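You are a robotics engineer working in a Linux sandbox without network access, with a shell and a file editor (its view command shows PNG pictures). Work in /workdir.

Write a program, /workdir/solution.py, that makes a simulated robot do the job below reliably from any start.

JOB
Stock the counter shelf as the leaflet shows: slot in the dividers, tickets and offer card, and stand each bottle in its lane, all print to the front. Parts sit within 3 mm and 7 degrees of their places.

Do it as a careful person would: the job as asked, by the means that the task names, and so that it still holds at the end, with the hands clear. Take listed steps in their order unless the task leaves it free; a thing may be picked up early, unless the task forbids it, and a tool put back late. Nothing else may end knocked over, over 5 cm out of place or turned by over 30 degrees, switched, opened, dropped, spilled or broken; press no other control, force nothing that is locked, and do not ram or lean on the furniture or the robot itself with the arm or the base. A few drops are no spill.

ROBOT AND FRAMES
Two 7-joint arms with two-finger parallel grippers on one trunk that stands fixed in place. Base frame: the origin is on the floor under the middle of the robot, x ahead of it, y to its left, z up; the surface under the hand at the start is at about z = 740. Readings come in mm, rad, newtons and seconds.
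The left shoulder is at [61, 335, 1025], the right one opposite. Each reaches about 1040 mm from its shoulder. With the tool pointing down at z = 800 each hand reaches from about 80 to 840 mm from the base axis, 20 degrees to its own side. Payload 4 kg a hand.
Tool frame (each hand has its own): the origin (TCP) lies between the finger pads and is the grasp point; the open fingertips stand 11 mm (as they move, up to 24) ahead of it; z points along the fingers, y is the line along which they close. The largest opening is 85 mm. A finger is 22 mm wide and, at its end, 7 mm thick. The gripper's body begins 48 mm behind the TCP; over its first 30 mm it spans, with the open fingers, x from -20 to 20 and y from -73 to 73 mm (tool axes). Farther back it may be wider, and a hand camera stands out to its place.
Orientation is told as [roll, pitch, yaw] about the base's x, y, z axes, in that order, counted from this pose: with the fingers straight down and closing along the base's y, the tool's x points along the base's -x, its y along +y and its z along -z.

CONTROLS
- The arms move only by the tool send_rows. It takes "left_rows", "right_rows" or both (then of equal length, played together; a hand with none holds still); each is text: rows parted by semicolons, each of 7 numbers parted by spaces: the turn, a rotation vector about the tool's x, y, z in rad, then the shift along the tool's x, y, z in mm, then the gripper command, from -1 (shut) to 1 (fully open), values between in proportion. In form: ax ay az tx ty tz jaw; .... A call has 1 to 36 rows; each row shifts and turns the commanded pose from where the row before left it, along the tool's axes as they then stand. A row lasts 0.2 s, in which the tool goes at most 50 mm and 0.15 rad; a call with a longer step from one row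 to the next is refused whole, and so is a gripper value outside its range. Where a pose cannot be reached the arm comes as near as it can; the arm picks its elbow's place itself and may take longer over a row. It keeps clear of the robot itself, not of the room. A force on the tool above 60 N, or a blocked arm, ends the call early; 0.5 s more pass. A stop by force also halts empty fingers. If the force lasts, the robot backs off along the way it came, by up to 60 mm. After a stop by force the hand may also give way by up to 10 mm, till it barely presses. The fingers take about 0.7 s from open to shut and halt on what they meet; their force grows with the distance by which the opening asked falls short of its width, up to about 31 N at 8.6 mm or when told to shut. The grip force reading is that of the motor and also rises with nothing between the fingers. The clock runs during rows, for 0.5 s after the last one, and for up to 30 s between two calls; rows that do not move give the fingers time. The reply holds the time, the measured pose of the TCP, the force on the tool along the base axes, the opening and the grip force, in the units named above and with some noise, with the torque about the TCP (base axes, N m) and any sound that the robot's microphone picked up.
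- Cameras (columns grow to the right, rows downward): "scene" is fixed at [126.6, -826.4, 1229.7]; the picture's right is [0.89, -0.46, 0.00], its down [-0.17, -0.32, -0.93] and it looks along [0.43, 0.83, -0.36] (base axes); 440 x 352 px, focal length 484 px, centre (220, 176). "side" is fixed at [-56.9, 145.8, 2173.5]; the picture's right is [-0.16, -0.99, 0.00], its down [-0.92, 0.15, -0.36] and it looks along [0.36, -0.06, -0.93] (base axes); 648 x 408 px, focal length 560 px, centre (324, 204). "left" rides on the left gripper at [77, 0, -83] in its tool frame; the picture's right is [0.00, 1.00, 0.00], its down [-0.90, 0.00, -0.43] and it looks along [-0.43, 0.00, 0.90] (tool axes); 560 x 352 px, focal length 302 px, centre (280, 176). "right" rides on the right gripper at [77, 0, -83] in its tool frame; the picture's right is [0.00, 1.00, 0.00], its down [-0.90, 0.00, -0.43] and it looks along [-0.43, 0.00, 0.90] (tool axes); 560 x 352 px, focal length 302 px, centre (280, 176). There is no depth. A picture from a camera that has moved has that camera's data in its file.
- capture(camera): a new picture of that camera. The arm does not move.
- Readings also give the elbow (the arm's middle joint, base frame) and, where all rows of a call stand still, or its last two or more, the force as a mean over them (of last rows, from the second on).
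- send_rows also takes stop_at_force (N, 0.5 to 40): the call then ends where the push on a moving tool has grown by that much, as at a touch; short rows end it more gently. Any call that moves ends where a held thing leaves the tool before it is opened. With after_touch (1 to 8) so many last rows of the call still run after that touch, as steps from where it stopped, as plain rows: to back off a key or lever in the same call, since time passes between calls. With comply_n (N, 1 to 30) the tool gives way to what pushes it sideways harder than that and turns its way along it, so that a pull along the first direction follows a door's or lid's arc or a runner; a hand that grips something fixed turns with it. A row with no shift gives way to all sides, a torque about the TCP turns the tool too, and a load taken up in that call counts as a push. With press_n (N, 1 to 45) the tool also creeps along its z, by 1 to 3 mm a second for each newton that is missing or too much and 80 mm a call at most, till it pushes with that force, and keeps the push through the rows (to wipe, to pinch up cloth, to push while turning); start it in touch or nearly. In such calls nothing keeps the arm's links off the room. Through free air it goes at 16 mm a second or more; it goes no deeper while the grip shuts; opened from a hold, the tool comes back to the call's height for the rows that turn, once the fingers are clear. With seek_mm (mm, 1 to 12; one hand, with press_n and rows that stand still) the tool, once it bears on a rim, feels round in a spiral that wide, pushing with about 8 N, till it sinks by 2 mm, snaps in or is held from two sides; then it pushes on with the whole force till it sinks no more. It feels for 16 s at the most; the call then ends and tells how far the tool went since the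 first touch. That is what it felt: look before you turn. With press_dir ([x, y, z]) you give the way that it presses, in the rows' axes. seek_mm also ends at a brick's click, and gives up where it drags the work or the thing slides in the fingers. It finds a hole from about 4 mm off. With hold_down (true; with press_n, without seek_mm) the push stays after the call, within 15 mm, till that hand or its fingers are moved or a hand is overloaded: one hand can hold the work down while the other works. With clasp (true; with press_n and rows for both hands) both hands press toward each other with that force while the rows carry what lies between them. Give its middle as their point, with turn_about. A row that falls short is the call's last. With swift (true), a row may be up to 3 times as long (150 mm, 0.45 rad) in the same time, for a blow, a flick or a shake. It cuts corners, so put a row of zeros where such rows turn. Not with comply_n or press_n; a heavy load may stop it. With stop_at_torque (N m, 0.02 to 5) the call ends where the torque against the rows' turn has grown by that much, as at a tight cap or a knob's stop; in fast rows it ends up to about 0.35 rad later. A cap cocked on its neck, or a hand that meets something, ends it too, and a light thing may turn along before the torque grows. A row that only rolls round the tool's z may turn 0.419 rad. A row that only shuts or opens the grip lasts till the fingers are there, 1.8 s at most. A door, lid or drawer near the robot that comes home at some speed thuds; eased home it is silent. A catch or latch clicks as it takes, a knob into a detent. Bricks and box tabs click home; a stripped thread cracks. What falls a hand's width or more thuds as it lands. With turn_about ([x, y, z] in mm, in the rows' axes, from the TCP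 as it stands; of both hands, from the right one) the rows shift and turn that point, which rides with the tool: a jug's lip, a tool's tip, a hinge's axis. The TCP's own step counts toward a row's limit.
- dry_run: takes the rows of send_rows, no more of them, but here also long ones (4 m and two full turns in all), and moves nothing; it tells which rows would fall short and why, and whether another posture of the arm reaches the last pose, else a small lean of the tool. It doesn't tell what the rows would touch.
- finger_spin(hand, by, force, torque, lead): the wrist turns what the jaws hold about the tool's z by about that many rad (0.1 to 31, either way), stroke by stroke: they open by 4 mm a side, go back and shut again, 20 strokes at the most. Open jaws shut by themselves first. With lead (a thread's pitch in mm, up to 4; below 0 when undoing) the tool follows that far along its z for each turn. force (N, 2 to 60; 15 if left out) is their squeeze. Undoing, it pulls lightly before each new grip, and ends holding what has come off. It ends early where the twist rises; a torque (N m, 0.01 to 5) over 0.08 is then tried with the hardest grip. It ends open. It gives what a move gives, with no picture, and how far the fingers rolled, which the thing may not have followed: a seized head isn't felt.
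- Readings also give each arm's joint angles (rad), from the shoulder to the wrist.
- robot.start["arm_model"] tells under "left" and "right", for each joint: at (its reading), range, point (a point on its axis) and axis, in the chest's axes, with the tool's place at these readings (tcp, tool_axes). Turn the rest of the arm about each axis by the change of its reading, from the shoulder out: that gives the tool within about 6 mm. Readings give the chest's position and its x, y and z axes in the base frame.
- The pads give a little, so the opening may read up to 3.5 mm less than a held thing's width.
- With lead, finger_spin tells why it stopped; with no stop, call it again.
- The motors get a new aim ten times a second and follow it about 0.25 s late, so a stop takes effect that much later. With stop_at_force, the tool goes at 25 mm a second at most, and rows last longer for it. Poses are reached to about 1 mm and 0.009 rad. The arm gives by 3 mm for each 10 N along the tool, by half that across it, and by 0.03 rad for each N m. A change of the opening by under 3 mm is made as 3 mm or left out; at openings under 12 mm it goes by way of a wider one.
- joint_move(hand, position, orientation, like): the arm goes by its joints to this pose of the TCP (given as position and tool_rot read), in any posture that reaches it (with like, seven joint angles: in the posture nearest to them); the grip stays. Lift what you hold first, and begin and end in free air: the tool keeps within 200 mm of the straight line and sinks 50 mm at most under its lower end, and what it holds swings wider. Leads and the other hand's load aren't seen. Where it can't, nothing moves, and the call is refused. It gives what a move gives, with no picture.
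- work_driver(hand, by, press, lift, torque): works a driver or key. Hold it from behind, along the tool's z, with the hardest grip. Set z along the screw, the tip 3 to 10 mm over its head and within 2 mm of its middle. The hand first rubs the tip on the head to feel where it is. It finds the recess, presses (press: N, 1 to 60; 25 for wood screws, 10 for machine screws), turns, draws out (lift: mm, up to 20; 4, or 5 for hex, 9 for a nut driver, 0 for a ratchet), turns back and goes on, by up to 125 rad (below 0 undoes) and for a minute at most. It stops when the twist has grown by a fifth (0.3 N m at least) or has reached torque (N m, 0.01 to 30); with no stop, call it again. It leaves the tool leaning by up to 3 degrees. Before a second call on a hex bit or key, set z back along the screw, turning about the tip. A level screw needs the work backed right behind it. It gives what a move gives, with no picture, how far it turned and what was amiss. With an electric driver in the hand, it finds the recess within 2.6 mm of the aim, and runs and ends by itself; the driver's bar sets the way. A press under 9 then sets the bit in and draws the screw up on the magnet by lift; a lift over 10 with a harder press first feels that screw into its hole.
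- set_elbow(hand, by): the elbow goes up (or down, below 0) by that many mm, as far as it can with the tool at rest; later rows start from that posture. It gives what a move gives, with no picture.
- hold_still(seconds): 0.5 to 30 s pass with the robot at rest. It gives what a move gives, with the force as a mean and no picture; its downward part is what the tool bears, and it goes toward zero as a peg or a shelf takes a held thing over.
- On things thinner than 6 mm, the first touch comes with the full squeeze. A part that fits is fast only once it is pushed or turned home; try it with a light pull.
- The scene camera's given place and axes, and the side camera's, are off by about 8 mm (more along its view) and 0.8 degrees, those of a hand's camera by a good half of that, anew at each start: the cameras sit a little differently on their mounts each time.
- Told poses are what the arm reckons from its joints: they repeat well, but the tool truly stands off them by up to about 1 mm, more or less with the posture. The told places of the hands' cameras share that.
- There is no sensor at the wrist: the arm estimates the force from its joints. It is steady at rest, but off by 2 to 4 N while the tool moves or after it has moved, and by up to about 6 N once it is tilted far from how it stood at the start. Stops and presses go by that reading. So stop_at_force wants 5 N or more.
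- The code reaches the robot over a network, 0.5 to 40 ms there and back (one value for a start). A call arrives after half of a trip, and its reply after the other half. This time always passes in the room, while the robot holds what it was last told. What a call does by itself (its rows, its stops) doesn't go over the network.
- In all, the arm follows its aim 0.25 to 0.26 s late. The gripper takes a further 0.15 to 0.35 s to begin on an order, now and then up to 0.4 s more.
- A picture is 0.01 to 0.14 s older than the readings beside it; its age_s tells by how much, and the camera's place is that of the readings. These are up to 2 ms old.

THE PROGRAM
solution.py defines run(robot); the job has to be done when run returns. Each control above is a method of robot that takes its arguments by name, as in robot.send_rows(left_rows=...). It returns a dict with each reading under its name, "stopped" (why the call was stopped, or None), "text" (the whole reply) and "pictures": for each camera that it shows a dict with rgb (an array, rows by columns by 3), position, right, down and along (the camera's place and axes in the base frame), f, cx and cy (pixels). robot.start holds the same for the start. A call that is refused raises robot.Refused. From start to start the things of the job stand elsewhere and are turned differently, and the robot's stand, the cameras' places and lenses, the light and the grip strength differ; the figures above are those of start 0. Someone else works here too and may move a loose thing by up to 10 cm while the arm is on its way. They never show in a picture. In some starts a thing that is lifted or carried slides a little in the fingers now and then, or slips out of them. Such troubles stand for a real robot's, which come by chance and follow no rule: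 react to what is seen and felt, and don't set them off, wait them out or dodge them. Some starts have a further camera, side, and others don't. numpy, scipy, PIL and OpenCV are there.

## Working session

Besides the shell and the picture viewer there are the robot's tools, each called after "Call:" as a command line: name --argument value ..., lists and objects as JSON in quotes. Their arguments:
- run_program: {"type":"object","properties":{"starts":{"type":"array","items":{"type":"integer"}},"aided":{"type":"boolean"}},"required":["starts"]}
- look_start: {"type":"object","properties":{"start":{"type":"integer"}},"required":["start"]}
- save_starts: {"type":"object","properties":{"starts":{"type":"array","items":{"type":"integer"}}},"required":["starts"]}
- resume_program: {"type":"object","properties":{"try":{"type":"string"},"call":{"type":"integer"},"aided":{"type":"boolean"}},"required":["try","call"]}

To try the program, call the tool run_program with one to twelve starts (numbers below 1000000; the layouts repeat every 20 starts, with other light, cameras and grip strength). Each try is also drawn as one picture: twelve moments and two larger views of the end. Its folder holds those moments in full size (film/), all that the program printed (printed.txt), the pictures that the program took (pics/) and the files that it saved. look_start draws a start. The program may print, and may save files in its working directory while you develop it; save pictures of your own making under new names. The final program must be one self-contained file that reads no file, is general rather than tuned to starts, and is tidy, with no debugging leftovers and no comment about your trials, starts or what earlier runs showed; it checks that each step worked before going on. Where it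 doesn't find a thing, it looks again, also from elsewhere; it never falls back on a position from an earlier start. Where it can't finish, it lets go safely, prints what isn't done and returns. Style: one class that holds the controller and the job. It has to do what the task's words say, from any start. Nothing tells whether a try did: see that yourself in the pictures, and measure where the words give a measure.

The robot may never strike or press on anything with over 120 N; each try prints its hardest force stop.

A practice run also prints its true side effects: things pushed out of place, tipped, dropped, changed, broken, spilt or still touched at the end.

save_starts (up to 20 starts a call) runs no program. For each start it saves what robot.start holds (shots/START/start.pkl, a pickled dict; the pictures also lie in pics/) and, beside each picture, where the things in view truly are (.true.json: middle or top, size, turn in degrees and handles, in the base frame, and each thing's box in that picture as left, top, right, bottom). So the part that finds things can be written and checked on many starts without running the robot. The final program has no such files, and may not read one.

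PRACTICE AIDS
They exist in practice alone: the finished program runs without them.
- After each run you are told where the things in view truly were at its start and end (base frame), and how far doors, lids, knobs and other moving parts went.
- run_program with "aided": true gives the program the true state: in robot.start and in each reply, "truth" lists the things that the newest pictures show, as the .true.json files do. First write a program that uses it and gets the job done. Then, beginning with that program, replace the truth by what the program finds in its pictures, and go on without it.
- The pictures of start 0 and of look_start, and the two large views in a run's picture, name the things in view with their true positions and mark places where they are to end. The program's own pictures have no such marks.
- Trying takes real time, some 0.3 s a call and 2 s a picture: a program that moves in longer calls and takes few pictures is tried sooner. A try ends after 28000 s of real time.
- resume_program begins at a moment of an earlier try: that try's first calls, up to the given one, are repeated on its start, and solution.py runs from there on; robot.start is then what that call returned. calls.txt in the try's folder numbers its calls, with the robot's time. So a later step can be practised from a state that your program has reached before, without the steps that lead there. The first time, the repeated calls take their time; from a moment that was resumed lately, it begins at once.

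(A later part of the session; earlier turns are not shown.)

```bash
cd /workdir && cat r.sh lg.sh l.sh build.py; ./lg.sh 038 "FINAL" 400
```

```text
#!/bin/bash
./lg.sh ${1:-$(ls runs | tail -1 | cut -c1-3)} "DROP|LOCATE|TOUCH|TAKEN|EXAM|HANDED|PRINT|left the|END|INSPECT|FINAL|rror|SOUND$2" ${3:-135}
#!/bin/bash
# lg.sh RUN PATTERN : condensed logs
for d in runs/$1*; do echo "== $d"; grep -E "$2" $d/log.txt | sed -E 's/in tool//; s/grip .* (t[0-9.]+)$/grip \1/; s/ T\?//; s/  +/ /g; s/\[ /[/g; s/ \]/]/g' | cut -c1-${3:-130}; done
#!/bin/bash
# l.sh RUN_START FROM_CALL TO_CALL [EXCLUDE] [width]
awk -v a=$2 -v b=$3 '{c=substr($2,2)+0; if(c>=a&&c<=b)print}' runs/$1/log.txt | grep -vE "${4:-look#|search}" | sed -E 's/  +/ /g; s/\[ /[/g; s/ \]/]/g; s/stopped: stopped in (row [0-9]+).{0,20}: the (force|held)[^[]*/stop \1 \2 /; s/ T\?//; s/^ *[0-9]+ //' | cut -c1-${5:-115}
import sys
parts=['a_head','b_init','b_see','c_move','d_job']+([] if 'final' in sys.argv else ['z_dev'])
s=''.join(open(f'src/{p}.py').read() for p in parts)
for a in sys.argv[1:]:
    if a!='final': s+=open(f'src/x_{a}.py').read()
open('solution.py','w').write(s)
compile(s,'solution.py','exec')
import dis,builtins
def codes(c):
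    yield c
    for k in c.co_consts:
        if hasattr(k,'co_code'): yield from codes(k)
top=compile(s,'solution.py','exec'); ins=[(c,i) for c in codes(top) for i in dis.get_instructions(c)]
known={i.argval for c,i in ins if i.opname in('STORE_NAME','STORE_GLOBAL') and c is top}|set(dir(builtins))
for c,i in ins:
    if i.opname=='LOAD_GLOBAL' and i.argval not in known: print('UNDEFINED',i.argval,c.co_name)
== runs/038_start63
2026 c1108 FINAL d1.0 d0.4 d1.4 d0.7 t1.1 t0.9 t1.0 t0.5 t1.8 b? b? b(0.4,-0.7|0) b(1.2,-0.4|0) b(0.2,1.4|-1) b? b? b(0.6,-0.4|0) b(1.4,-0.1|-3) b? c1.0
== runs/038_start76
 396 c165 FINAL d? d? d? d? t? t? t? t? t? b? b? b? b? b? b? b? b? b? b? c?
== runs/038_start79
2788 c1386 FINAL d0.7 d0.6 d0.5 d1.5 t1.1 t1.1 t1.0 t0.5 t0.6 b? b? b(-0.8,-1.6|-1) b(0.3,-0.5|0) b(-0.6,0.7|0) b? b? b(0.4,1.9|-1) b(1.5,0.1|0) b? c?
== runs/038_start80
 911 c522 FINAL d0.2 d1.1 d0.1 d0.2 t0.7 t? t? t? t? b? b? b? b? b? b? b? b? b? b? c?
== runs/038_start82
2557 c1274 FINAL d0.6 d1.2 d0.8 d0.9 t1.8 t0.5 t1.3 t1.2 t0.4 b? b? b(-0.8,-0.7|0) b(-0.1,0.2|0) b(-1.5,0.2|1) b? b? b(1.3,0.0|0) b(-0.1,0.0|1) b? c0.8
== runs/038_start83
2366 c1223 FINAL d0.6 d0.9 d0.6 d1.0 t0.8 t1.6 t1.7 t1.2 t0.8 b? b? b(-0.2,-0.6|0) b(1.1,0.7|0) b(1.0,0.3|0) b? b? b(1.0,-0.7|-3) b(2.1,-0.5|-1) b? c0.5
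== runs/038_start84
2265 c1159 FINAL d1.5 d1.5 d0.5 d0.5 t1.0 t0.4 t0.4 t0.4 t0.4 b? b? b(-0.5,-0.6|0) b(0.5,-0.5|1) b(-1.5,-0.6|1) b? b? b(0.5,0.5|0) b(-0.4,-0.6|0) b? c1.1
== runs/038_start85
2045 c1111 FINAL d1.2 d1.3 d1.0 d1.3 t1.8 t2.0 t1.8 t1.4 t1.1 b? b? b(0.4,-0.2|-1) b(1.8,-0.5|0) b? b? b? b(1.0,-2.4|0) b(0.0,-1.1|0) b(0.2,-0.6|-9) c0.6
== runs/038_start86
2738 c1394 FINAL d0.5 d0.5 d0.5 d0.6 t1.2 t1.6 t1.4 t1.1 t0.5 b? b? b(1.4,-1.2|-1) b(-1.5,2.0|1) b(-1.6,0.2|-3) b? b? b(-0.4,-0.3|0) b(0.6,-1.2|0) b? c0.2
== runs/038_start87
 442 c209 FINAL d0.7 d? d? d? t? t? t? t? t? b? b? b? b? b? b? b? b? b? b? c?
```

```bash
cd /workdir && sed -n 1,330p src/d_job.py
```

```text
    # ---------------------------------------------------------------- knowing where things are

    def measure(self, thing, views, spread, scales=(3, 2, 1, 1), also=(), share=.38):
        """Fits the thing, with what it carries, to the views.

        Returns how many more edge points are met than are needed, or 0 for a poor fit, which leaves its pose as it was.
        """
        before = thing.pose
        met, tried, backing = self.fit(views, [thing] + self.carried(thing), [(thing, spread), *also], scales)
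        least, lenience = .15 if thing.kind in KINDS else .28, .8 ** self.false_alarms[thing.name]
        surplus = max(met.sum() - lenience * share * tried.sum() - 6, 0) * (backing > least * lenience ** 2.3)
        if not surplus:
            thing.pose = before
        return surplus

    def best_fit(self, thing, views, candidates, also=()):
        """Measures the thing from each candidate, a pose with its spread, and keeps the best fit if there is a good one."""
        blocks = [thing] + [block for block, _ in also]
        best, before = 25, [block.pose for block in blocks]
        outcome = before
        for guess, spread in candidates:
            for block, pose in zip(blocks, before):
                block.pose = pose
            thing.pose = guess if thing.base is None else inv(self.where(thing.base)) @ guess
            surplus = self.measure(thing, views, spread + (1, 1, 1, 0, 0, 0), (4, 3, 2, 1, 1), also)
            if surplus > best:
                best, outcome = 1.08 * surplus, [block.pose for block in blocks]
        for block, pose in zip(blocks, outcome):
            block.pose = pose
        return outcome is not before

    def detect(self, thing, views, searches, also=()):
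        """Looks for the thing by its colours, then by its edges. Each search is a stack of guessed poses and their spread."""
        hits = [(score, pose, spread) for guesses, spread in searches
                for pose, score in zip(*self.search(thing, views, guesses, spread)) if score > 0]
        candidates = [hit[1:] for hit in sorted(hits, key=lambda hit: -hit[0])[:5]]
        if thing.kind not in KINDS:  # colours tell little about where the shelf or the rack stands along its length
            candidates += [(pose @ frame((0, by, 0)), spread) for pose, spread in candidates[:1] for by in (-48, -32, -16, 16, 32, 48)]
        return self.best_fit(thing, views, candidates, also)

    def scatter(self, posture, centre, size, turn=np.pi, count=50000):
        """A search for a thing that rests on the table in this posture."""
        places = np.c_[centre + self.rng.uniform(-1, 1, (count, 2)) * size, np.full(count, self.table)]
        return frame(places, np.outer(self.rng.uniform(-turn, turn, count), UP)) @ posture, resting(posture, 8, .12, 1.2)

    def pinpoint(self, part, views, centre):
        """Looks for a part that has fallen near this place and may lie in any way. Returns the poses that are found."""
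        part.pose = None
        places, odds = (*centre, self.table) + self.rng.uniform((-200, -200, 0), (200, 200, 100), (400000, 3)), 1
        for view in views:
            pixels = self.pixels(view, apply(self.seen_from(view, np.eye(4)), places))
            odds = odds * (.01 + map_coordinates(self.explain(view, part.solids[0].colour), pixels.T[::-1], float, order=0))
        places = self.rng.choice(places, 100000, p=odds / odds.sum())
        searches = [(frame(places, Rotation.random(len(places), self.rng).as_rotvec()) @ inv(middle_of(part.kind)), ANYHOW)]
        searches += [self.scatter(posture, centre, 250) for posture in postures() if part.kind == "bottle"]
        return [part.pose for search in searches if self.detect(part, views, [search])]

    def orient(self, part, views, guesses, also=()):
        """Measures the part near the guessed poses, and settles which way round it is as far as its print shows."""
        return self.best_fit(part, views, [(guess @ flip, ANYHOW) for guess in guesses for flip in flips(part.kind)], also)

    def locate(self, part):
        """Finds a stray part, ever farther from where it was lost, and then once more from close by."""
        leads = [] if part.pose is None else [self.where(part)]
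        self.lose(part)
        for scope in range(10):
            centre, views = np.clip(part.lost_at + self.rng.uniform(-scope, scope, 2) * (25, 60), (330, -430), (700, 430)), []
            for _ in range(2):
                hand, part.pose = self.hands[int(centre[1] < 0)], None
                self.set_jaws(hand, 85)
                views += self.views_of(hand, centre, 330, (-10, 65, 140))
                for stand in (self.shelf, self.rack):
                    if norm(stand.pose[:2, 3] - centre) < 280:
                        self.follow(stand, hand, *views)
                if not self.orient(part, views, leads + self.pinpoint(part, views, centre)):
                    break
                centre = part.lost_at = (part.pose @ middle_of(part.kind))[:2, 3]
                leads = [part.pose]
            else:
                return
        raise TimeoutError(f"the {part.name} is nowhere to be seen")

    def find_bottles(self, views, centre, size):
        """Looks for the missing bottles, standing or lying, and once more when their neighbours are known."""
        for _ in range(2):
            absent, progress = set(), False
            for bottle in self.things:
                if bottle.kind != "bottle" or bottle.pose is not None or bottle.colour in absent:
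                    continue
                if self.detect(bottle, views, [self.scatter(posture, centre, size) for posture in postures()]):
                    bottle.proof, progress = 0, True
                    if lying(bottle.pose):
                        self.best_fit(bottle, views, [(pose, resting(pose, 4, .05)) for pose in bottle.pose @ flips("bottle")])
                    self.read_label(bottle, views)
                else:
                    absent.add(bottle.colour)
            if not progress:
                return

    def read_label(self, bottle, views):
        """Adds up the proof that the label with the dark bands is where the model has it; else turns the model round."""
        for view, side in product(views, (-1, 1)):
            eye = inv(self.seen_from(view, self.where(bottle)))[:3, 3] + (0, 0, CAP - 80)
            facing = side * eye[0] / norm(eye) - .27
            if facing > 0:
                band, below = (self.colours_at(view, bottle, [(side * (depth - abs(y) ** 3 / 2500), y, level + z - CAP)
                                                              for y in range(-20, 21, 2) for z in range(-6, 7, 2)]).sum(1)
                               for depth, level in ((16.8, 89), (16.3, 70)))
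                if min(len(band), len(below)) > 80:
                    ratio = np.percentile(band, 40) / np.percentile(below, 60)
                    bottle.proof += side * np.clip(ratio - .8, -.12, .12) * facing * 500 / norm(eye)
        if bottle.proof < 0:
            bottle.pose, bottle.proof = bottle.pose @ frame(turn=np.pi * UP), -bottle.proof
            return False
        return True

    def views_of(self, hand, point, distance=400, turns=(0, 100)):
        """Pictures of the place, from sides that vary from call to call."""
        heading = self.rng.uniform(10, 70)
        return [self.view_from(hand, (*point, self.table), distance, (heading + turn) * DEG * hand.side) for turn in turns]

    def recount(self, hand, point):
        """Finds the loose bottles about this place anew."""
        views = self.views_of(hand, point)
        for bottle in self.found():
            if (bottle.kind == "bottle" and bottle.base is None and norm(bottle.pose[:2, 3] - point) < 330
                    and not self.measure(bottle, views, resting(bottle.pose, 3, .1))):
                bottle.pose, bottle.lost_at = None, point
        self.find_bottles(views, point, 300)

    def level(self, stand):
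        stand.pose = frame((*stand.pose[:2, 3], self.table), yaw_of(stand.pose) * UP)

    def note_alarm(self, thing, last):
        """Counts how often in a row a thing that seemed to have moved was found at its last place: its edges show poorly."""
        stayed = thing.pose is not None and norm(thing.pose[:2, 3] - last) < 2
        self.false_alarms[thing.name] = stayed * (self.false_alarms[thing.name] + 1)

    def follow(self, stand, hand, *views):
        """Measures the shelf or the rack. Returns whether it was in the views; if not, it is found from elsewhere."""
        self.level(stand)
        last, posture = stand.pose[:2, 3], frame(turn=turn_of(stand.pose))
        if self.measure(stand, views, resting(posture, 3, .02, .1)) and norm(stand.pose[:2, 3] - last) < 4:
            return True
        for attempt in range(3):
            if self.detect(stand, self.views_of(hand, last), [self.scatter(posture, last, 120 + 60 * attempt, .6)]):
                self.note_alarm(stand, last)
                return False
        raise RuntimeError(f"the {stand.name} is nowhere to be seen")

    def follow_part(self, part, hand, view, turn=.1):
        """Measures a resting bottle, or what a flat part stands in. Returns whether it was in the view, much as expected."""
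        if part.base is not None and not self.follow(part.base, hand, view):
            return False
        if part.kind in PLATES:
            return True
        if any(self.measure(part, [view], resting(part.pose, 3, doubt, .03 if part.base else .7)) for doubt in sorted({turn, .1})):
            return self.read_label(part, [view])
        self.attach(part, None)
        last = part.pose[:2, 3]
        self.recount(hand, last)
        self.note_alarm(part, last)
        return False

    def stands_in(self, hand, part, seat):
        """Whether the flat part is seen to stand in the seat, from one side or another. If not, it counts as lost."""
        part.base, part.pose = seat.base, seat.pose
        play, share = np.array([.3, 1.5, .6, .002, .02, .002]), .24 if PANELS[part.kind] else .55
        for turn in (0, np.pi, .6):
            view = self.face(hand, part, turn)
            if self.follow(seat.base, hand, view) and self.measure(part, [view], play, share=share):
                return True
        self.lose(part)
        return False

    def face(self, hand, part, turn=0., lean=.3):
        """A picture of a standing part from before or behind it, whichever suits the arm, or else turned by more."""
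        pose = self.where(part)
        heading = ((yaw_of(pose) * hand.side + np.pi / 4) % np.pi - np.pi / 4 + turn) * hand.side
        return self.view_from(hand, pose[:3, 3] + PINCH * UP, 190, heading, lean)

    def survey(self, attempt):
        """Finds the shelf and the rack, calibrates the hand cameras on them, and finds the parts."""
        self.shelf.pose, self.rack.pose, views = None, None, []
        for hand in self.hands:
            hand.gain, hand.mount.pose, own = np.float32(1), np.eye(4), []
            for x, y, distance, heading, lean in ((480, 320, 440, 45, 0), (500, 300, 420, 150, 0), (470, 60, 400, 170, 0),
                                                  (470, 20, 400, 95, .3), (470, 0, 400, 15, 0)):
                x, y = (x, y) + self.rng.uniform(-40, 40, 2) * min(attempt, 2)
                own.append(self.view_from(hand, (x, y * hand.side, self.table), distance, heading * DEG * hand.side, lean))
            self.balance(hand, own)
            views += own
        free = [(hand.mount, np.array([4, 4, 6, .009, .009, .009])) for hand in self.hands]
        for stand in (self.shelf, self.rack):
            if not self.detect(stand, views[2:5] + views[7::2], [self.scatter(np.eye(4), (520, 0), 300, count=80000)], free):
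                raise RuntimeError(f"the {stand.name} is not to be seen")
            self.level(stand)
        free += [(stand, resting(stand.pose, 8, .1)) for stand in (self.shelf, self.rack)]
        free += [(view, np.array([.7, .7, .7, .001, .001, .001])) for view in views]
        met, tried, _ = self.fit(views, self.found(), free, (4, 3, 2, 1, 1))
        if (met < .4 * tried - 30).any():
            raise RuntimeError("the pictures of the shelf and the rack do not agree")
        self.table = self.shelf.pose[2, 3]
        self.read_rack(views)
        for hand, own in zip(self.hands, (views[:3], views[5:8])):
            self.find_bottles(own, (520, 340 * hand.side), (300, 280))
        for bottle in self.found():
            if bottle.kind == "bottle":
                self.read_label(bottle, views[3:5] + views[8:])
        for hand in self.hands[::-1] * 3:
            if len(self.found()) < len(self.things):
                self.recount(hand, self.beside(hand))
        return True

    def beside(self, hand):
        """A place on this hand's side of the shelf, varying from call to call."""
        return self.shelf.pose[:2, 3] + self.rng.uniform((-100, 240), (20, 400)) * (1, hand.side)

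    def balance(self, hand, views):
        """Sets the camera's colour gains so that the table top, the commonest light colour on it, looks as in TOP."""
        points = np.array(list(product(range(350, 720, 8), range(-500, 500, 8), [self.table])))
        colours = []
        for view in views:
            pixels = self.pixels(view, apply(self.seen_from(view, np.eye(4)), points))
            colours.append(view.rgb[tuple(pixels[(abs(pixels - view.centre) < view.centre - 1).all(1)].astype(int).T[::-1])])
        colours = np.concatenate(colours)
        top = np.median(colours[colours.sum(1) > np.median(colours.sum(1))], axis=0)
        for _ in range(4):
            top = np.median(colours[likeness(colours, top / .8) > .6], axis=0)
        hand.gain = np.float32(TOP / top)
        for view in views:
            view.rgb *= hand.gain

    def read_rack(self, views):
        """Tells the tickets apart by the colour of their borders."""
        tickets = [thing for thing in self.things if thing.kind == "ticket"]
        rim = [(x, y, z) for y in range(-24, 25, 3) for x, z in ((0, PINCH), (-1.2, PINCH - 1.5), (1.2, PINCH - 3), (1.2, PINCH - 8))]
        colours = [np.concatenate([self.colours_at(view, ticket, rim) for view in views]) for ticket in tickets]
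        scores = [[likeness(seen, np.array(PRODUCTS[name][0]) * .85).mean() for name in LANES] for seen in colours]
        for k, lane in zip(*linear_sum_assignment(np.log(np.array(scores) + .01), maximize=True)):
            tickets[k].colour, tickets[k].solids = LANES[lane], plate_solids("ticket", PRODUCTS[LANES[lane]][0])

    # ---------------------------------------------------------------- handling parts

    def pick(self, part, grip):
        """Lines up over the part until it is seen to stay put, and grips it."""
        hand = grip.hand
        hand.hold = grip.hold
        self.set_jaws(hand, hand.hold.gap)
        for _ in range(4):
            target = self.where(part) @ grip.pose
            self.travel(hand, raised(target, 56))
            # From above, the turn of a standing bottle shows less well than it is known.
            if not self.follow_part(part, hand, self.look(hand), .1 if lying(self.where(part)) else .004):
                raise RuntimeError(f"the {part.name} is not as it was")
            if apart(target, self.where(part) @ grip.pose)[0] < 4:
                break
        target = self.where(part) @ grip.pose
        self.line_up(hand, raised(target, 28))
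        for aside in (0, 5, -5, 9, -9) if lying(self.where(part)) else (0,):  # a finger may catch on the basket's rim
            goal = target @ frame((0, aside, 0))
            start = raised(goal, hand.pose[2, 3] - goal[2, 3] + abs(aside) / 3)
            if not self.play(hand, [start, *between(start, goal, 8)], stop_at_force=9):
                break
        else:
            part.misses.append(target[:3, 3])
            self.shift(hand, raised(hand.pose, 40))
            raise RuntimeError(f"the fingers met something at the {part.name}")
        self.line_up(hand, goal)
        part.origin = Record(base=part.base, pose=part.pose)
        for step in self.steps:
            step.done &= step.part is not part
        if not self.close(hand):
            self.lose(part)
            self.retrieve(hand, part, [part.origin])
            raise RuntimeError(f"the fingers missed the {part.name}")
        hand.load, part.base, part.pose = part, hand, inv(grip.pose)

    def let_go(self, hand, base=None):
        if hand.load is not None:
            self.attach(hand.load, base)
            hand.load = None
        self.set_jaws(hand, hand.hold.gap)
        self.shift(hand, self.aloft(hand.pose, self.bulk(hand)))

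    def lower(self, hand, goal, height):
        """Lines the tool up this high over the goal and lowers it till it bears. Returns how far over the goal that is."""
        if not self.play(hand, between(hand.pose, raised(goal, height), 7), stop_at_force=8):
            self.line_up(hand, raised(goal, height))
            self.play(hand, [raised(goal, by) for by in (*range(height - 4, 4, -4), *np.arange(4, -7, -1.5))], stop_at_force=6)
        return hand.pose[2, 3] - goal[2, 3]

    @staticmethod
    def bias(seat):
        """The shift and turn by which to aim off the seat, to make up for how parts have come to stand in it before."""
        errors = getattr(seat, "errors", [])
        return -sum(errors, np.zeros((2, 3))) / (len(errors) + .6)

    def put(self, hand, seat):
        """Carries the held part over the seat, measures from high and low, lowers the part till it bears, and lets go."""
        part, kind = hand.load, KINDS[hand.load.kind]
        asides = [(0, 0, 0), (0, 1.6, 0), (0, -1.6, 0), (1.2, 0, 0), (-1.2, 0, 0), (0, 3.2, 0), (0, -3.2, 0)]

        def over(height, across=0):
            return raised(self.where(seat) @ frame(*self.bias(seat)) @ frame(np.add(asides[0], (across, 0, 0))) @ inv(part.pose), height)

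        def as_expected(distance):
            before = over(0)
            seen = seat.base is None or self.follow(seat.base, hand, self.look(hand))
            return seen and np.less(apart(before, over(0)), (distance, distance / 50)).all()

        for _ in range(len(asides) + 1):
            if not any(grip.hand is hand and norm(turn_of(part.pose @ grip.pose)) < 17 * DEG
                       for grip in self.choices(part, self.where(seat), self.where(seat), hand.hold)):
                raise RuntimeError(f"the grip on the {part.name} does not suit its place")
            self.travel(hand, self.aloft(over(kind.hover), self.bulk(hand)))
            if not as_expected(8):
                continue
            if hand.pose[2, 3] > over(kind.hover + 20)[2, 3]:
                self.line_up(hand, over(hand.pose[2, 3] - over(0)[2, 3]))
                if self.play(hand, between(hand.pose, over(kind.hover), 7), stop_at_force=8) or not as_expected(7):
                    continue
            early = self.lower(hand, over(0), kind.depth + 12)
            if early < kind.slack:
                self.let_go(hand, seat.base)
                part.pose = seat.pose
                return
            if kind.depth < 20:
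                # In so shallow a slot a part that has slid down in the fingers bears like one that missed: the rim tells.
                self.shift(hand, raised(hand.pose, kind.depth + 6))
```

```bash
cd /workdir && sed -n 331,660p src/d_job.py
```

```text
                slid = self.lower(hand, over(kind.depth, across=4), 15)
                if slid > 2:
                    part.pose = part.pose @ frame(-slid * UP)
                if early - slid < kind.slack:
                    continue
            asides.append(asides.pop(0))
        raise RuntimeError(f"the {part.name} does not go into its place")

    def deliver(self, hand, seat):
        """Puts the held part in the seat, and looks for it if it slips out on the way. A step's seat is then inspected."""
        part = hand.load
        try:
            self.put(hand, seat)
        except RuntimeError as setback:
            if part.pose is not None:
                raise
            print("Setback:", setback)
            self.retrieve(hand, part, [part.origin or seat, seat])
        self.false_alarms.clear()
        part.misses.clear()
        if any(seat is step for step in self.steps):
            seat.part, seat.hand = part, hand
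            seat.done = self.inspect(seat)

    def retrieve(self, hand, part, seats):
        """Looks whether a lost flat part stands in one of the seats, or a lost bottle is on the table."""
        point = part.lost_at
        self.let_go(hand)
        if part.kind == "bottle":
            return self.recount(hand, point)
        for seat in seats:
            if norm(self.where(seat)[:2, 3] - point) < 60 and self.stands_in(hand, part, seat):
                break
        part.lost_at = point

    # ---------------------------------------------------------------- regaining stray parts

    def touch(self, part, grip):
        """Lines the tool up behind the grip on a stray part, and feels its way there. It counts as a miss till the part is held."""
        hand = grip.hand
        hand.hold = grip.hold
        self.set_jaws(hand, hand.hold.gap)
        part.misses.append((part.pose @ grip.pose)[:3, 3])
        self.travel(hand, part.pose @ grip.pose @ frame(-45 * UP))
        self.measure(part, [self.look(hand)], np.array([.4, .4, .4, .001, .001, .001]), (2, 1))
        target = part.pose @ grip.pose
        self.line_up(hand, target @ frame(-32 * UP))
        stopped = self.play(hand, target @ frame(np.outer(np.r_[-29:-5:4, -5:3:.7], UP)), stop_at_force=6)
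        if apart(hand.pose, target)[0] > 9:
            self.back_off(hand, 45)
            raise RuntimeError(f"the fingers met something at the {part.name}")
        if stopped:  # a finger that has landed on the part's rim slips off it when the tool is wiggled
            self.play(hand, hand.pose @ frame([(0, 2.5 * np.sin(phase), 2.5) for phase in np.linspace(0, 2 * np.pi, 25)]))

    def back_off(self, hand, distance):
        self.shift(hand, hand.pose @ frame(-distance * UP), 12)

    def take_up(self, part, grip):
        hand = grip.hand
        self.touch(part, grip)
        if self.close(hand):
            self.attach(part, hand)
            hand.load = part
            part.misses.clear()
        else:
            self.set_jaws(hand, hand.hold.gap)
        self.back_off(hand, 45)

    def nudge(self, part):
        """Sets a finger beside a part that leaves no room for a grip, pushes it and swings its corner into the open."""
        points, heights, pushes = apply(part.pose, skin(part.solids, 5)), self.relief(0, 0, part) - 3, []
        corners = np.c_[cv2.boxPoints(cv2.minAreaRect(np.float32(points[:, :2]))), np.full(4, points[:, 2].min() + .5)]
        standoff = 10 + min(np.ptp(points[:, 2]), 38) / 6
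        points = points[self.above(self.relief(4, 0, part) - 5, points)]

        def room(way):
            return next((by for by in range(0, 70, 2) if not self.above(heights, points + by * way).all()), 70)

        def spare(way):
            return max(room(way) - room(-way), 0) / 2

        for k, step, overlap in product(range(4), (1, 3), (12, 22, 35)):
            inward, along = unit(corners[k - step] - corners[k]), unit(corners[k + step - 4] - corners[k])
            pushes.append((frame(corners[k] + (overlap - 11) * along, np.arctan2(-inward[0], inward[1]) * UP) @ DOWN,
                           2 * self.rng.random() - spare(inward) * overlap / 150 - spare(-along) / overlap))
        tools, costs = map(np.array, zip(*pushes))
        grip = self.access(part, [make_hold(gap, gap, inv(part.pose) @ tools @ frame((0, -gap / 2 - standoff, 0), roll * UP), costs)
                                  for gap, roll in product((0, 18, 32), (0, np.pi))])
        if grip is None:
            raise RuntimeError(f"no finger gets at the {part.name}")
        hand = grip.hand
        self.touch(part, grip)
        outward, inward, _ = (hand.pose[:3, :3] * np.sign(apply(inv(hand.pose), corners).mean(0)) * (-1, 1, 0)).T
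        push = np.linspace(2, 3.5 + min(max(spare(inward), 10), room(inward)), 15)
        swing = np.linspace(0, min(spare(outward), 20), 10)
        for shifts in (np.outer(push, inward), np.outer(swing, outward) + np.outer(.3 + swing ** 2 / 170, inward), [-3 * inward]):
            self.play(hand, frame(shifts) @ hand.pose, stop_at_force=7)
        self.back_off(hand, 45)

    def make_room(self, part, step):
        """Takes a part that hems the stray one in back to the rack, or on to its place in the step's row; else nudges the stray one."""
        points = apply(part.pose, skin(part.solids, 5))
        for reach, other in product((12, 34, 60), self.standing()):
            if self.stray(other) or lying(self.where(other)) or outside(other.solids, apply(inv(self.where(other)), points), reach):
                continue
            seats = [seat for seat in self.steps if self.suits(other, seat) and not seat.done and seat.pose[0, 3] == step.pose[0, 3]]
            if other.base is self.shelf and other.kind in PLATES:
                seats = [other.home] if other.kind == "divider" and reach < 60 else []
            for seat in seats:
                if grip := self.plan(other, self.where(other), self.where(seat)):
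                    self.pick(other, grip)
                    return self.deliver(grip.hand, seat)
        return self.nudge(part)

    def examine(self, holder):
        """Measures, with both cameras, how the part sits in the fingers. Returns whether it is sure which way round."""
        part, guest = holder.load, self.other(holder)
        turns = frame(turn=Rotation.random(3000, self.rng).as_rotvec())
        sights = turns[:, :3, :3] @ SIGHT
        costs = 3 * abs(abs(sights[:, 0]) - .92) - .4 * sights[:, 0] + .3 * sights @ part.pose[2, :3]
        self.meet(holder, middle_of(part.kind) @ turns[costs.argsort()] @ frame(140 * UP - CAMERA - 250 * SIGHT), 85)
        views, held = [self.look(guest), self.look(holder)], part.pose
        doubt = [(views[0], ANYHOW * (.4, .4, .4, .02, .02, .02))]
        self.best_fit(part, views, [(holder.pose @ frame(slide * UP, (0, swing * DEG, 0)) @ held, ANYHOW)
                                    for slide, swing in product((0, 12, 24), sorted(range(-80, 81, 20), key=abs))], doubt)
        if not self.orient(part, views, [self.where(part), holder.pose @ held], doubt):
            raise RuntimeError(f"the {part.name} is not seen in the {holder.name} hand")
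        if part.kind == "bottle":
            part.proof = 0
            self.read_label(part, views)
            return part.proof > .04
        if holder.opening < 6:  # held by its faces, it lies flat between the pads
            normal = part.pose[:3, 0]
            part.pose = frame(turn=np.cross(normal, (0, np.sign(normal[1]), 0))) @ part.pose
            part.pose[1, 3] = 0
        if part.kind == "divider":
            part.pose = min(part.pose @ flips(part.kind), key=lambda pose: pose[2, 2])
        return part.kind == "divider" or inv(self.seen_from(views[0], self.where(part)))[0, 3] < 0

    def fitting(self, hand, part, goal, poses, costs):
        """Yields those of the tool poses, the easiest first, with which the hand can put the part in place and see it."""
        keep = (poses[:, 2, 2] < -.5) & (poses[:, 2, 0] > -.35)
        hold = Record(gap=holds_of(part.kind)[0].gap, poses=poses[keep], costs=costs[keep] + poses[keep, 2, 0] ** 2)
        return (grip.pose for grip in self.choices(part, goal, goal, hold) if grip.hand is hand)

    def hand_over(self, giver, goal):
        """The other hand takes the part: so that it can put it in place, or else so that its top stays free."""
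        part, taker = giver.load, self.other(giver)
        first, *others = holds_of(part.kind)
        hold = others[0] if part.kind == "bottle" and giver.opening < first.most else first
        passing = hold.poses[np.argsort(hold.costs + 2 * abs(hold.poses[:, 2, 2]))]
        pose = self.meet(giver, chain(self.fitting(taker, part, goal, hold.poses, hold.costs), passing), hold.gap + 5)
        try:
            if self.play(taker, between(taker.pose, self.where(part) @ pose, 7), stop_at_force=8):
                raise RuntimeError(f"the {taker.name} hand met something at the {part.name}")
            self.line_up(taker, self.where(part) @ pose)
            taker.hold = hold
            if not self.close(taker):
                self.set_jaws(taker, hold.gap + 5)
                raise RuntimeError(f"the {taker.name} hand missed the {part.name}")
            giver.load, taker.load, part.base, part.pose = None, part, taker, inv(pose)
            self.set_jaws(giver, giver.hold.gap)
        finally:
            self.back_off(giver if taker.load else taker, 120)

    def regain(self, part, step, attempt):
        """One move toward holding a stray part as it is put in place. Returns whether it is so held."""
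        for hand in self.hands:
            if hand.load is not None and hand.load is not part:
                self.withdraw(hand)
        if all(hand.load is None for hand in self.hands):
            self.locate(part)
            grip = self.access(part, holds_of(part.kind))
            if grip is None or attempt % 4 == 3:
                self.make_room(part, step)
                return False
            self.take_up(part, grip)
        for _ in range(4):
            hand, goal = part.base, self.where(step)
            if hand is None:
                raise RuntimeError(f"the fingers missed the {part.name}")
            sure = self.examine(hand)
            if hand.hold.gap != holds_of(part.kind)[0].gap or not list(self.fitting(hand, part, goal, inv(part.pose)[None], np.zeros(1))):
                self.hand_over(hand, goal)
            elif sure:
                return True
        return False

    # ---------------------------------------------------------------- the job

    def stopovers(self, part):
        """Yields groups of seats where a bottle might be stood on its way: its own spot, the shelf, and where others have stood."""
        source = self.where(part)
        corners = apply(source, vertices(part))
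        spots = [other.origin.pose[:3, 3] for other in self.things if other.origin and not (other.origin.base or lying(other.origin.pose))]
        lanes = [Record(base=self.shelf, pose=step.pose) for step in self.steps if step.kind == "bottle" and not lying(source)]
        for spot in [(*corners[:, :2].mean(0), corners[:, 2].min() + CAP), *sorted(spots, key=lambda spot: norm(spot - source[:3, 3]))[:3]]:
            yield [Record(base=None, pose=frame(spot, k * 20 * DEG * UP)) for k in range(18)] + lanes

    def detours(self, part, seats, goal):
        """Yields the moves to those of the seats that are free, and from which the bottle can be carried on to the goal."""
        heights = self.relief(2, 0, part)
        for seat in seats:
            if self.clear(heights, raised(self.where(seat), 60 if seat.base else 3), vertices(part)):
                onward = self.plan(part, self.where(seat), goal)
                grip = onward and self.plan(part, self.where(part), self.where(seat))
                if grip:
                    yield Record(part=part, seat=seat, grip=grip, cost=grip.cost + onward.cost / 2)

    def next_move(self, step, parts):
        """One of the parts, where to put it and by which grip, or None. A lying bottle is stood up first."""
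        goal = self.where(step)
        for part in sorted(parts, key=lambda part: (len(part.misses) // 2, lying(self.where(part)), apart(self.where(part), goal)[0])):
            grip = not lying(self.where(part)) and self.plan(part, self.where(part), goal)
            if grip:
                return Record(part=part, seat=step, grip=grip)
            for seats in self.stopovers(part) if part.kind == "bottle" else ():
                moves = list(self.detours(part, seats, goal))
                if moves:
                    return min(moves, key=lambda move: move.cost)
        return None

    def stray(self, part):
        """Whether the part cannot be taken in the usual way."""
        return (part.pose is None or part.kind in PLATES and part.base is None or len(part.misses) > 2
                or any(hand.load is part for hand in self.hands))

    def offset(self, step):
        """The middle of the step's part as it was last seen, counted from where it belongs."""
        return inv(self.where(step) @ middle_of(step.kind)) @ self.where(step.part) @ middle_of(step.kind)

    def seated(self, step, latitude):
        return np.less(apart(self.offset(step), np.eye(4)), np.multiply((1.8, 3.3 * DEG), 1 + latitude)).all()

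    def inspect(self, step):
        """Whether the step's part is seen in its place from close by."""
        part = step.part
        for turn in (0, np.pi, .8, -.8):
            if part.pose is None or apart(self.where(part), self.where(step))[0] > 20:
                break
            if part.kind in PLATES:
                return self.stands_in(step.hand, part, step)
            self.attach(part, self.shelf)
            if self.follow_part(part, step.hand, self.face(step.hand, part, turn, -.3)):
                offset, limits = self.offset(step), np.array([(3, 3, 0), 3.5 * DEG * UP])
                step.errors.append(np.clip([offset[:3, 3], turn_of(offset)], -limits, limits) - self.bias(step))
                return self.seated(step, .08 * min(len(step.errors), 4))
        return False

    def suits(self, part, step):
        return (part.kind, part.colour) == (step.kind, step.colour) and not any(other.done and other.part is part for other in self.steps)

    def advance(self, step, attempt):
        """Moves one part toward the step's place, or looks for what is lacking to do so. Returns whether the step is done."""
        parts = [part for part in self.things if self.suits(part, step)]
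        strays = sorted(filter(self.stray, parts), key=lambda part: part.base is None)
        move = None if strays else self.next_move(step, parts)
        if move is None:
            part = (strays or parts)[0]
            if self.regain(part, step, attempt):
                self.deliver(part.base, step)
        elif step.kind == "bottle" and move.part.proof < .04 and attempt < 4:
            self.follow_part(move.part, move.grip.hand, self.face(move.grip.hand, move.part, attempt * np.pi))
        else:
            self.pick(move.part, move.grip)
            self.deliver(move.grip.hand, move.seat)
        return step.done

    def persist(self, action, *arguments):
        """Repeats the action, which is told the number of its attempt, till it reports success."""
        for attempt in range(16):
            try:
                if action(*arguments, attempt):
                    return
            except (RuntimeError, self.robot.Refused) as setback:
                print("Setback:", setback)
        raise TimeoutError("there were too many setbacks")

    def review(self, attempt):
        """Looks over the bottles on the shelf; the steps of those that have been disturbed count as not done."""
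        steps = [step for step in self.steps if step.kind == "bottle"]
        hand = steps[-1 - attempt].hand
        views = self.views_of(hand, self.shelf.pose[:2, 3])
        if not self.follow(self.shelf, hand, *views):
            return False
        for step in steps:
            if not (self.measure(step.part, views, resting(step.pose, 2, .05, .03)) and self.seated(step, .3)):
                step.done = self.inspect(step)
        return True

    def leaflet(self):
        """The steps in their order. The lying bottles lead each row, as standing ones would be in the hand's way."""
        def step(kind, colour, x, y, floor=FLOOR, turn=0.):
            pose = frame((x, y, floor + KINDS[kind].drop), turn * UP)
            return Record(kind=kind, colour=colour, base=self.shelf, pose=pose, part=None, hand=None, done=False, errors=[])

        return ([step("divider", None, 0, (1.5 - k) * PITCH, turn=np.pi / 2) for k in range(4)]
                + [step("ticket", LANES[k], RAIL, (2 - k) * PITCH) for k in range(5)]
                + [step("bottle", LANES[k], x, (2 - k) * PITCH) for x in (ROW, -ROW) for k in (4, 3, 0, 1, 2)]
                + [step("card", None, POST, 0, 161)])

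    def withdraw(self, hand):
        """Takes the hand clear; what it still holds is lowered till it bears and let go."""
        if hand.load is not None:
            self.play(hand, between(hand.pose, raised(hand.pose, self.table - hand.pose[2, 3]), 7), stop_at_force=6)
            self.let_go(hand)
        self.park(hand)

    def complete(self, steps):
        """Does the steps in their order, and again those that have been undone meanwhile."""
        while due := [step for step in steps if not step.done]:
            self.persist(self.advance, due[0])

    def work(self):
        try:
            self.persist(self.survey)
            self.complete(self.steps[:-1])
            self.persist(self.review)
            self.complete(self.steps)
        except TimeoutError as reason:
            undone = [f"{step.colour or ''} {step.kind}".strip() for step in self.steps if not step.done]
            print(f"Stopped, as {reason}. Not done: {', '.join(undone)}.")
        for hand in sorted(self.hands, key=lambda hand: hand.load is not None):
            with suppress(RuntimeError):
                self.withdraw(hand)


def run(robot):
    Stocker(robot).work()
```

```bash
cd /workdir && cat src/z_dev.py; cat src/b_init.py
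```

```text
# ======== development only
import pickle, time, traceback, os
np.set_printoptions(precision=1,suppress=True,linewidth=200)
LOG=open('log.txt','w',buffering=1); T0=time.time(); ST=Record(t=0,truth=[],n=0,calls=0,reply=None,depth=0,last=None)
def log(*a): LOG.write('%4.0f c%d '%(ST.t,ST.calls)+' '.join(str(x) for x in a)+'\n')
def desc(p): return '%s y%.1f t%.1f'%(np.round(p[:3,3],1),np.degrees(np.arctan2(-p[0,1],p[1,1])),np.degrees(np.arccos(np.clip(p[2,2],-1,1))))
MID={'shelf':87,'bottle':75-CAP,'divider':-18,'ticket':-10,'card':-29}
def terr(s,t):
    if t.kind not in MID or t.pose is None: return ''
    p=s.where(t); c=apply(p,np.array([[0,0,MID[t.kind]]]))[0]
    T=[x for x in ST.truth if t.kind in x['name'].split()[-1]]
    if not T: return ''
    x=min(T,key=lambda x:norm(c-x['centre']))
    if norm(c-x['centre'])>40: return 'T?'
    return 'Terr %s %.0f tt%s'%(c-x['centre'],(np.degrees(np.arctan2(-p[0,1],p[1,1]))-x['yaw']-90+180)%360-180,x['tilt'])
def overlay(e,v,things,z=2):
    im=cv2.resize(np.uint8(v.rgb.clip(0,255))[:,:,::-1],None,fx=z,fy=z,interpolation=cv2.INTER_CUBIC)
    for t in things:
        P,N,s,w=e.match(v,t,1)
        for u,ok in zip((e.pixels(v,P)+.5)*z-.5,(w>0)&(abs(s)<1)): cv2.circle(im,tuple(int(round(a)) for a in u),1,(0,255,0) if ok else (255,0,255),-1)
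    return im
class Wrap:
    def __init__(s,r): s.r=r; s.start=r.start; s.Refused=r.Refused
    def __getattr__(s,name):
        def f(**k):
            try: r=getattr(s.r,name)(**k); ST.calls+=1
            except s.Refused as e: log('REFUSED',name,str(e)[:100]); raise
            if r.get('truth'): ST.truth=r['truth']
            if 't' in r: ST.t=r['t']; ST.reply=r
            if name=='dry_run':
                if 'short' in r['text']: log('DRY',r['text'][:260].replace('\n',' | '))
            elif r.get('stopped'): log('  stopped:',r['stopped'][:75],[r[h+'_grip_width'] for h in SIDES],[r[h+'_position'] for h in SIDES if h+'_rows' in k])
            snd=[x for x in r['text'].split('\n') if 'sound' in x or 'heard' in x]
            if snd: log('  SOUND',snd)
            return r
        return f
class Dev(Stocker):
    def look(s,hand):
        v=super().look(hand); ST.n+=1; v.n=ST.n; ST.last=v
        q=ST.reply[hand.name+'_joint angles']; st,tw,_=s.strain(hand,hand.pose[None])
        log(' look#%d'%v.n,hand.name,desc(hand.pose@DOWN),'w',hand.opening,'q',np.round(q,1),'model %.1f s%.2f'%(tw[0],st[0]))
        os.makedirs('v',exist_ok=True)
        pickle.dump(dict(rgb=np.uint8((v.rgb/hand.gain).round().clip(0,255)),gain=hand.gain,pose=v.pose,mount=hand.mount.pose,f=v.f,centre=v.centre,hand=hand.name,tool=hand.pose,opening=hand.opening,truth=ST.truth,table=s.table,
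            things=[(t.name,t.kind,t.colour,t.pose,t.base and t.base.name) for t in s.things]),open('v/%03d.pkl'%v.n,'wb'))
        return v
    def fit(s,views,things,free,scales=(3,2,1,1)):
        b=free[0][0].pose; r=super().fit(views,things,free,scales); t=free[0][0]; d=inv(b)@t.pose
        if len(free)>4: log('  calib',np.round(100*r[0]/(r[1]+1)),[(h.mount.pose[:3,3],turn_of(h.mount.pose)*1e3) for h in s.hands],desc(s.shelf.pose),terr(s,s.shelf),desc(s.rack.pose))
        elif r[0].sum()>.35*r[1].sum() or len(scales)<5: log('  fit',t.name,'%d/%d b%.2f'%(r[0].sum(),r[1].sum(),r[2]),'d',d[:3,3],np.degrees(turn_of(d)),desc(s.where(t)) if len(views)>1 or t.base is None and norm(d[:3,3])>3 else '',terr(s,t))
        return r
    def search(s,t,*a):
        r=super().search(t,*a); log('  search',t.name,np.round(r[1][:3]*100),desc(r[0][0])) if r[1][0]>0 else 0; return r
    def pick(s,part,grip):
        hand=grip.hand; log('PICK',part.name,part.colour,hand.name,'%.2f'%part.proof,desc(s.where(part)),'grip',desc(grip.pose@DOWN)); super().pick(part,grip); log('  held w',hand.opening,terr(s,part))
    def let_go(s,hand,base=None):
        p=hand.load
        if p: log('  release',desc(inv(s.where(base))@s.where(p) if base else s.where(p)),'F',ST.reply[hand.name+'_ft_force'],terr(s,p))
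        super().let_go(hand,base)
    def lower(s,hand,goal,height):
        r=super().lower(hand,goal,height); log('  LOWER %.1f'%r,terr(s,hand.load)); return r
    def inspect(s,step):
        r=super().inspect(step); part=step.part; d=inv(s.where(step))@s.where(part) if part.pose is not None else np.eye(4); log('INSPECT',part.name,r,d[:3,3],np.degrees(turn_of(d)),terr(s,part),'real %.0f cpu %.0f'%(time.time()-T0,time.process_time())) if norm(d[:3,3])<50 else 0; return r
    def locate(s,p):
        super().locate(p); log('LOCATE',p.name,p.colour,desc(p.pose@middle_of(p.kind)),'slope %.0f'%np.degrees(np.arccos(abs(p.pose[2,0]))),terr(s,p),'#%d'%ST.n)
    def touch(s,p,g):
        super().touch(p,g); log('TOUCH',g.hand.name,'gap',g.hold.gap,'tilt %.0f'%np.degrees(np.arccos(-g.hand.pose[2,2])),'at',(inv(p.pose@g.pose)@g.hand.pose)[:3,3],'F',ST.reply[g.hand.name+'_ft_force'],terr(s,p))
    def take_up(s,p,g):
        super().take_up(p,g); log('TAKEN',ST.w,g.hand.opening,g.hand.load is p)
    def close(s,h):
        r=super().close(h); ST.w=(h.opening,ST.reply[h.name+'_gripper_force']); return r
    def examine(s,h):
        p=h.load; b=p.pose; r=super().examine(h); d=inv(b@middle_of(p.kind))@p.pose@middle_of(p.kind); log('EXAMINE',h.name,h.opening,r,d[:3,3],np.degrees(turn_of(d)),terr(s,p),'#%d'%ST.n); return r
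    def hand_over(s,h,goal):
        p=h.load; super().hand_over(h,goal); log('HANDED',p.base.name,p.base.opening,desc(inv(p.pose)@DOWN))
    def read_label(s,b,v):
        r=super().read_label(b,v)
        if not r: log('  label flipped',b.name,'%.2f'%b.proof,terr(s,b))
        return r
def final(s):
    T={}
    for cam in ('scene','side'):
        with suppress(Exception): T.update({(x['name'],tuple(x['centre'])):x for x in s.robot.capture(camera=cam).get('truth') or []})
    sh=[x for x in T.values() if x['name']=='counter shelf']
    if not sh or s.shelf.pose is None: return
    P=frame((*sh[0]['centre'][:2],740),yaw_of(s.shelf.pose)*UP); o=[]
    for st in Stocker.leaflet(s):
        c=apply(P@st.pose,np.array([[0,0,MID[st.kind]]]))[0]; x=min(T.values(),key=lambda x:norm(c-x['centre'])); d=P[:3,:3].T@(x['centre']-c)
        a=(x['yaw']-sh[0]['yaw']+180)%360-180
        o.append(st.kind[0]+('?' if norm(d)>20 else '(%.1f,%.1f|%d)'%(*d[:2],a) if st.kind=='bottle' else '%.1f'%norm(d)))
    log('FINAL',*o)
_print=print
def print(*a): log('PRINT',*a); _print(*a)
def run(robot):
    try: s=Dev(Wrap(robot)); s.work(); final(s)
    except Exception: log(traceback.format_exc()); _print(traceback.format_exc()[-500:])
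    log('END real %.0f'%(time.time()-T0))
class Stocker:
    """Sees, plans and moves. A RuntimeError is a setback, after which the step is tried anew; a TimeoutError ends the job."""

    def __init__(self, robot):
        self.robot, self.rng, self.table = robot, np.random.default_rng(0), TABLE
        self.hands = [Record(name=name, side=side, base=None, load=None, hold=None, jaw=1., parked=False, gain=np.float32(1),
                             mount=Record(pose=np.eye(4)), shoulder=np.array(robot.start["chest position"]) + (60, 335 * side, 0))
                      for name, side in SIDES.items()]
        self.read(robot.start)
        self.things, self.false_alarms = [], Counter()
        self.shelf = self.add("shelf", "shelf", shelf_solids())
        self.rack = self.add("rack", "rack", rack_solids())
        for kind, slots in SLOTS.items():
            for number, slot in enumerate(slots):
                part = self.add(f"{kind} {number}", kind, plate_solids(kind, LIME if kind == "card" else CLEAR))
                part.base, part.pose = self.rack, frame((*slot, FLOOR + KINDS[kind].drop))
                part.home = Record(base=part.base, pose=part.pose)
        for number, colour in enumerate(LANES * 2):
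            self.add(f"{colour} bottle {number}", "bottle", bottle_solids(*PRODUCTS[colour]), colour)
        self.steps = self.leaflet()
```

```bash
cd /workdir && grep -nE "yellow bottle|INSPECT|DROP" runs/038_start85/log.txt | tail -32 | sed -E 's/  +/ /g' | cut -c1-170
```

```text
399:1003 c583 fit yellow bottle 2 289/386 b0.76 d [-0.2 0.7 -0.2] [-0. -0. -0.8] [ 480.7 -359.8 882.2] y-68.4 t0.1 Terr [ 0.6 0.2 -0.8] -0 tt0
421:1055 c611 INSPECT green bottle 6 True [1.4 0.6 0. ] [ 0. -0. 0.1] Terr [-0.7 0.7 0.3] -0 tt0 real 2166 cpu 132
443:1172 c672 INSPECT red bottle 8 True [1.2 0.4 0. ] [ 0. 0. -1.5] T? real 2361 cpu 135
465:1283 c729 INSPECT red bottle 9 True [-0.2 -0.8 0. ] [ 0. -0. 0.4] T? real 2556 cpu 139
482:1361 c768 INSPECT blue bottle 5 True [ 0.7 -1.5 0. ] [-0. 0. -0.1] Terr [-0.6 -0. 0.4] -0 tt0 real 2694 cpu 142
551:1553 c856 INSPECT green bottle 1 True [-0.3 0.1 0. ] [ 0. -0. -0.1] Terr [-0.5 0.2 0.3] -0 tt0 real 3103 cpu 179
552:1553 c856 PICK yellow bottle 2 yellow right 0.07 [ 480.7 -359.8 882.2] y-68.4 t0.1 grip [-3.2 0. 16.8] y180.0 t11.2
554:1570 c863 fit yellow bottle 2 159/188 b0.79 d [ 1.2 -0.6 0.5] [ 0. -0. 0.] Terr [ 0.4 -1.2 -0.3] -0 tt0
565:1617 c891 fit yellow bottle 2 85/186 b0.49 d [ 0.1 0. -0. ] [ 0. -0. 6.5] Terr [-0.6 0.3 0.2] 6 tt0
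566:1617 c891 INSPECT yellow bottle 2 False [ 0.1 0. -0. ] [ 0. -0. 6.5] Terr [-0.6 0.3 0.2] 6 tt0 real 3232 cpu 183
567:1617 c891 PICK yellow bottle 2 yellow right 0.07 [538.4 -95.7 887.2] y-6.6 t0.0 grip [-3.2 0. 16.8] y180.0 t11.2
570:1626 c894 fit yellow bottle 2 97/148 b0.69 d [-0.2 -0. -0. ] [-0. -0. -0.] Terr [-0.2 -0.4 -0.1] 6 tt0
581:1669 c919 fit yellow bottle 2 77/182 b0.46 d [-1. -0.3 -0. ] [-0. -0. -0.7] Terr [0.4 0.2 0.2] 7 tt0
582:1669 c919 INSPECT yellow bottle 2 True [-1. -0.3 -0. ] [-0. -0. -0.7] Terr [0.4 0.2 0.2] 7 tt0 real 3341 cpu 187
590:1698 c932 INSPECT red bottle 4 True [-0.3 0.1 -0. ] [-0. -0. 1.4] T? real 3392 cpu 191
594:1698 c932 fit yellow bottle 7 152/237 b0.60 d [ 0.3 -0.1 -0. ] [-0. 0. 0.2] [ 577.5 -104.5 887.3] y-11.9 t0.0 T?
599:1698 c932 fit yellow bottle 2 202/298 b0.65 d [ 0.1 -0.1 -0. ] [-0. 0. -6.1] [537.4 -95.8 887.3] y-19.8 t0.0 Terr [0.4 0.2 0.3] 1 tt0
602:1717 c939 fit yellow bottle 2 74/183 b0.43 d [ 0. -0. -0.] [-0. -0. 5.3] Terr [0.3 0.1 0.2] 7 tt0
605:1725 c945 fit yellow bottle 2 212/340 b0.57 d [ 0.3 -0.2 -0.5] [-0. 0. -1.3] [537.5 -96.1 886.7] y-21.1 t0.0 Terr [ 0.5 -0.1 -0.3] -0 tt0
608:1730 c948 fit yellow bottle 2 81/161 b0.44 d [-0.5 0.1 -0. ] [-0. -0. -0.] Terr [ 0.6 -0.4 -0.4] -0 tt0
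609:1730 c948 INSPECT yellow bottle 2 False [-1.1 -0.5 -0.5] [-0. 0. -8.1] Terr [ 0.6 -0.4 -0.4] -0 tt0 real 3447 cpu 194
610:1730 c948 PICK yellow bottle 2 yellow right 0.07 [537.6 -96.4 886.6] y-21.1 t0.0 grip [-3.2 0. 16.8] y180.0 t11.2
613:1732 c951 fit yellow bottle 2 95/154 b0.63 d [-0.1 0. 0. ] [-0. -0. 0.] Terr [ 0.7 -0.5 -0.4] -0 tt0
624:1776 c978 fit yellow bottle 2 88/183 b0.49 d [ 0.8 0.5 -0. ] [-0. -0. 5.7] Terr [0.4 0.7 0. ] 7 tt0
625:1776 c978 INSPECT yellow bottle 2 False [ 0.8 0.5 -0. ] [-0. -0. 5.7] Terr [0.4 0.7 0. ] 7 tt0 real 3546 cpu 199
626:1776 c978 PICK yellow bottle 2 yellow right 0.07 [539.3 -95.3 887. ] y-7.3 t0.1 grip [-3.2 0. 16.8] y180.0 t11.2
629:1785 c981 fit yellow bottle 2 98/146 b0.69 d [-0.2 -0. -0. ] [-0. -0. -0.] Terr [ 0.8 0.2 -0. ] 7 tt0
640:1826 c1006 fit yellow bottle 2 85/200 b0.43 d [ 0.4 0.2 -0. ] [ 0. -0. -0.7] Terr [-0.3 0.9 0.2] 8 tt0
641:1826 c1006 INSPECT yellow bottle 2 True [ 0.4 0.2 -0. ] [ 0. -0. -0.7] Terr [-0.3 0.9 0.2] 8 tt0 real 3661 cpu 203
646:1847 c1020 DROP card 0 12 [ 539.9 -76.5 1005.6] y-99.9 t169.0
657:1873 c1032 INSPECT card 0 False [0. 0. 0.] [0. 0. 0.] real 3749 cpu 207
718:2038 c1106 INSPECT card 0 True [0.2 0.3 0. ] [ 0. -0.3 -0. ] Terr [-0.2 0.3 0.3] 0 tt0 real 4113 cpu 249
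```

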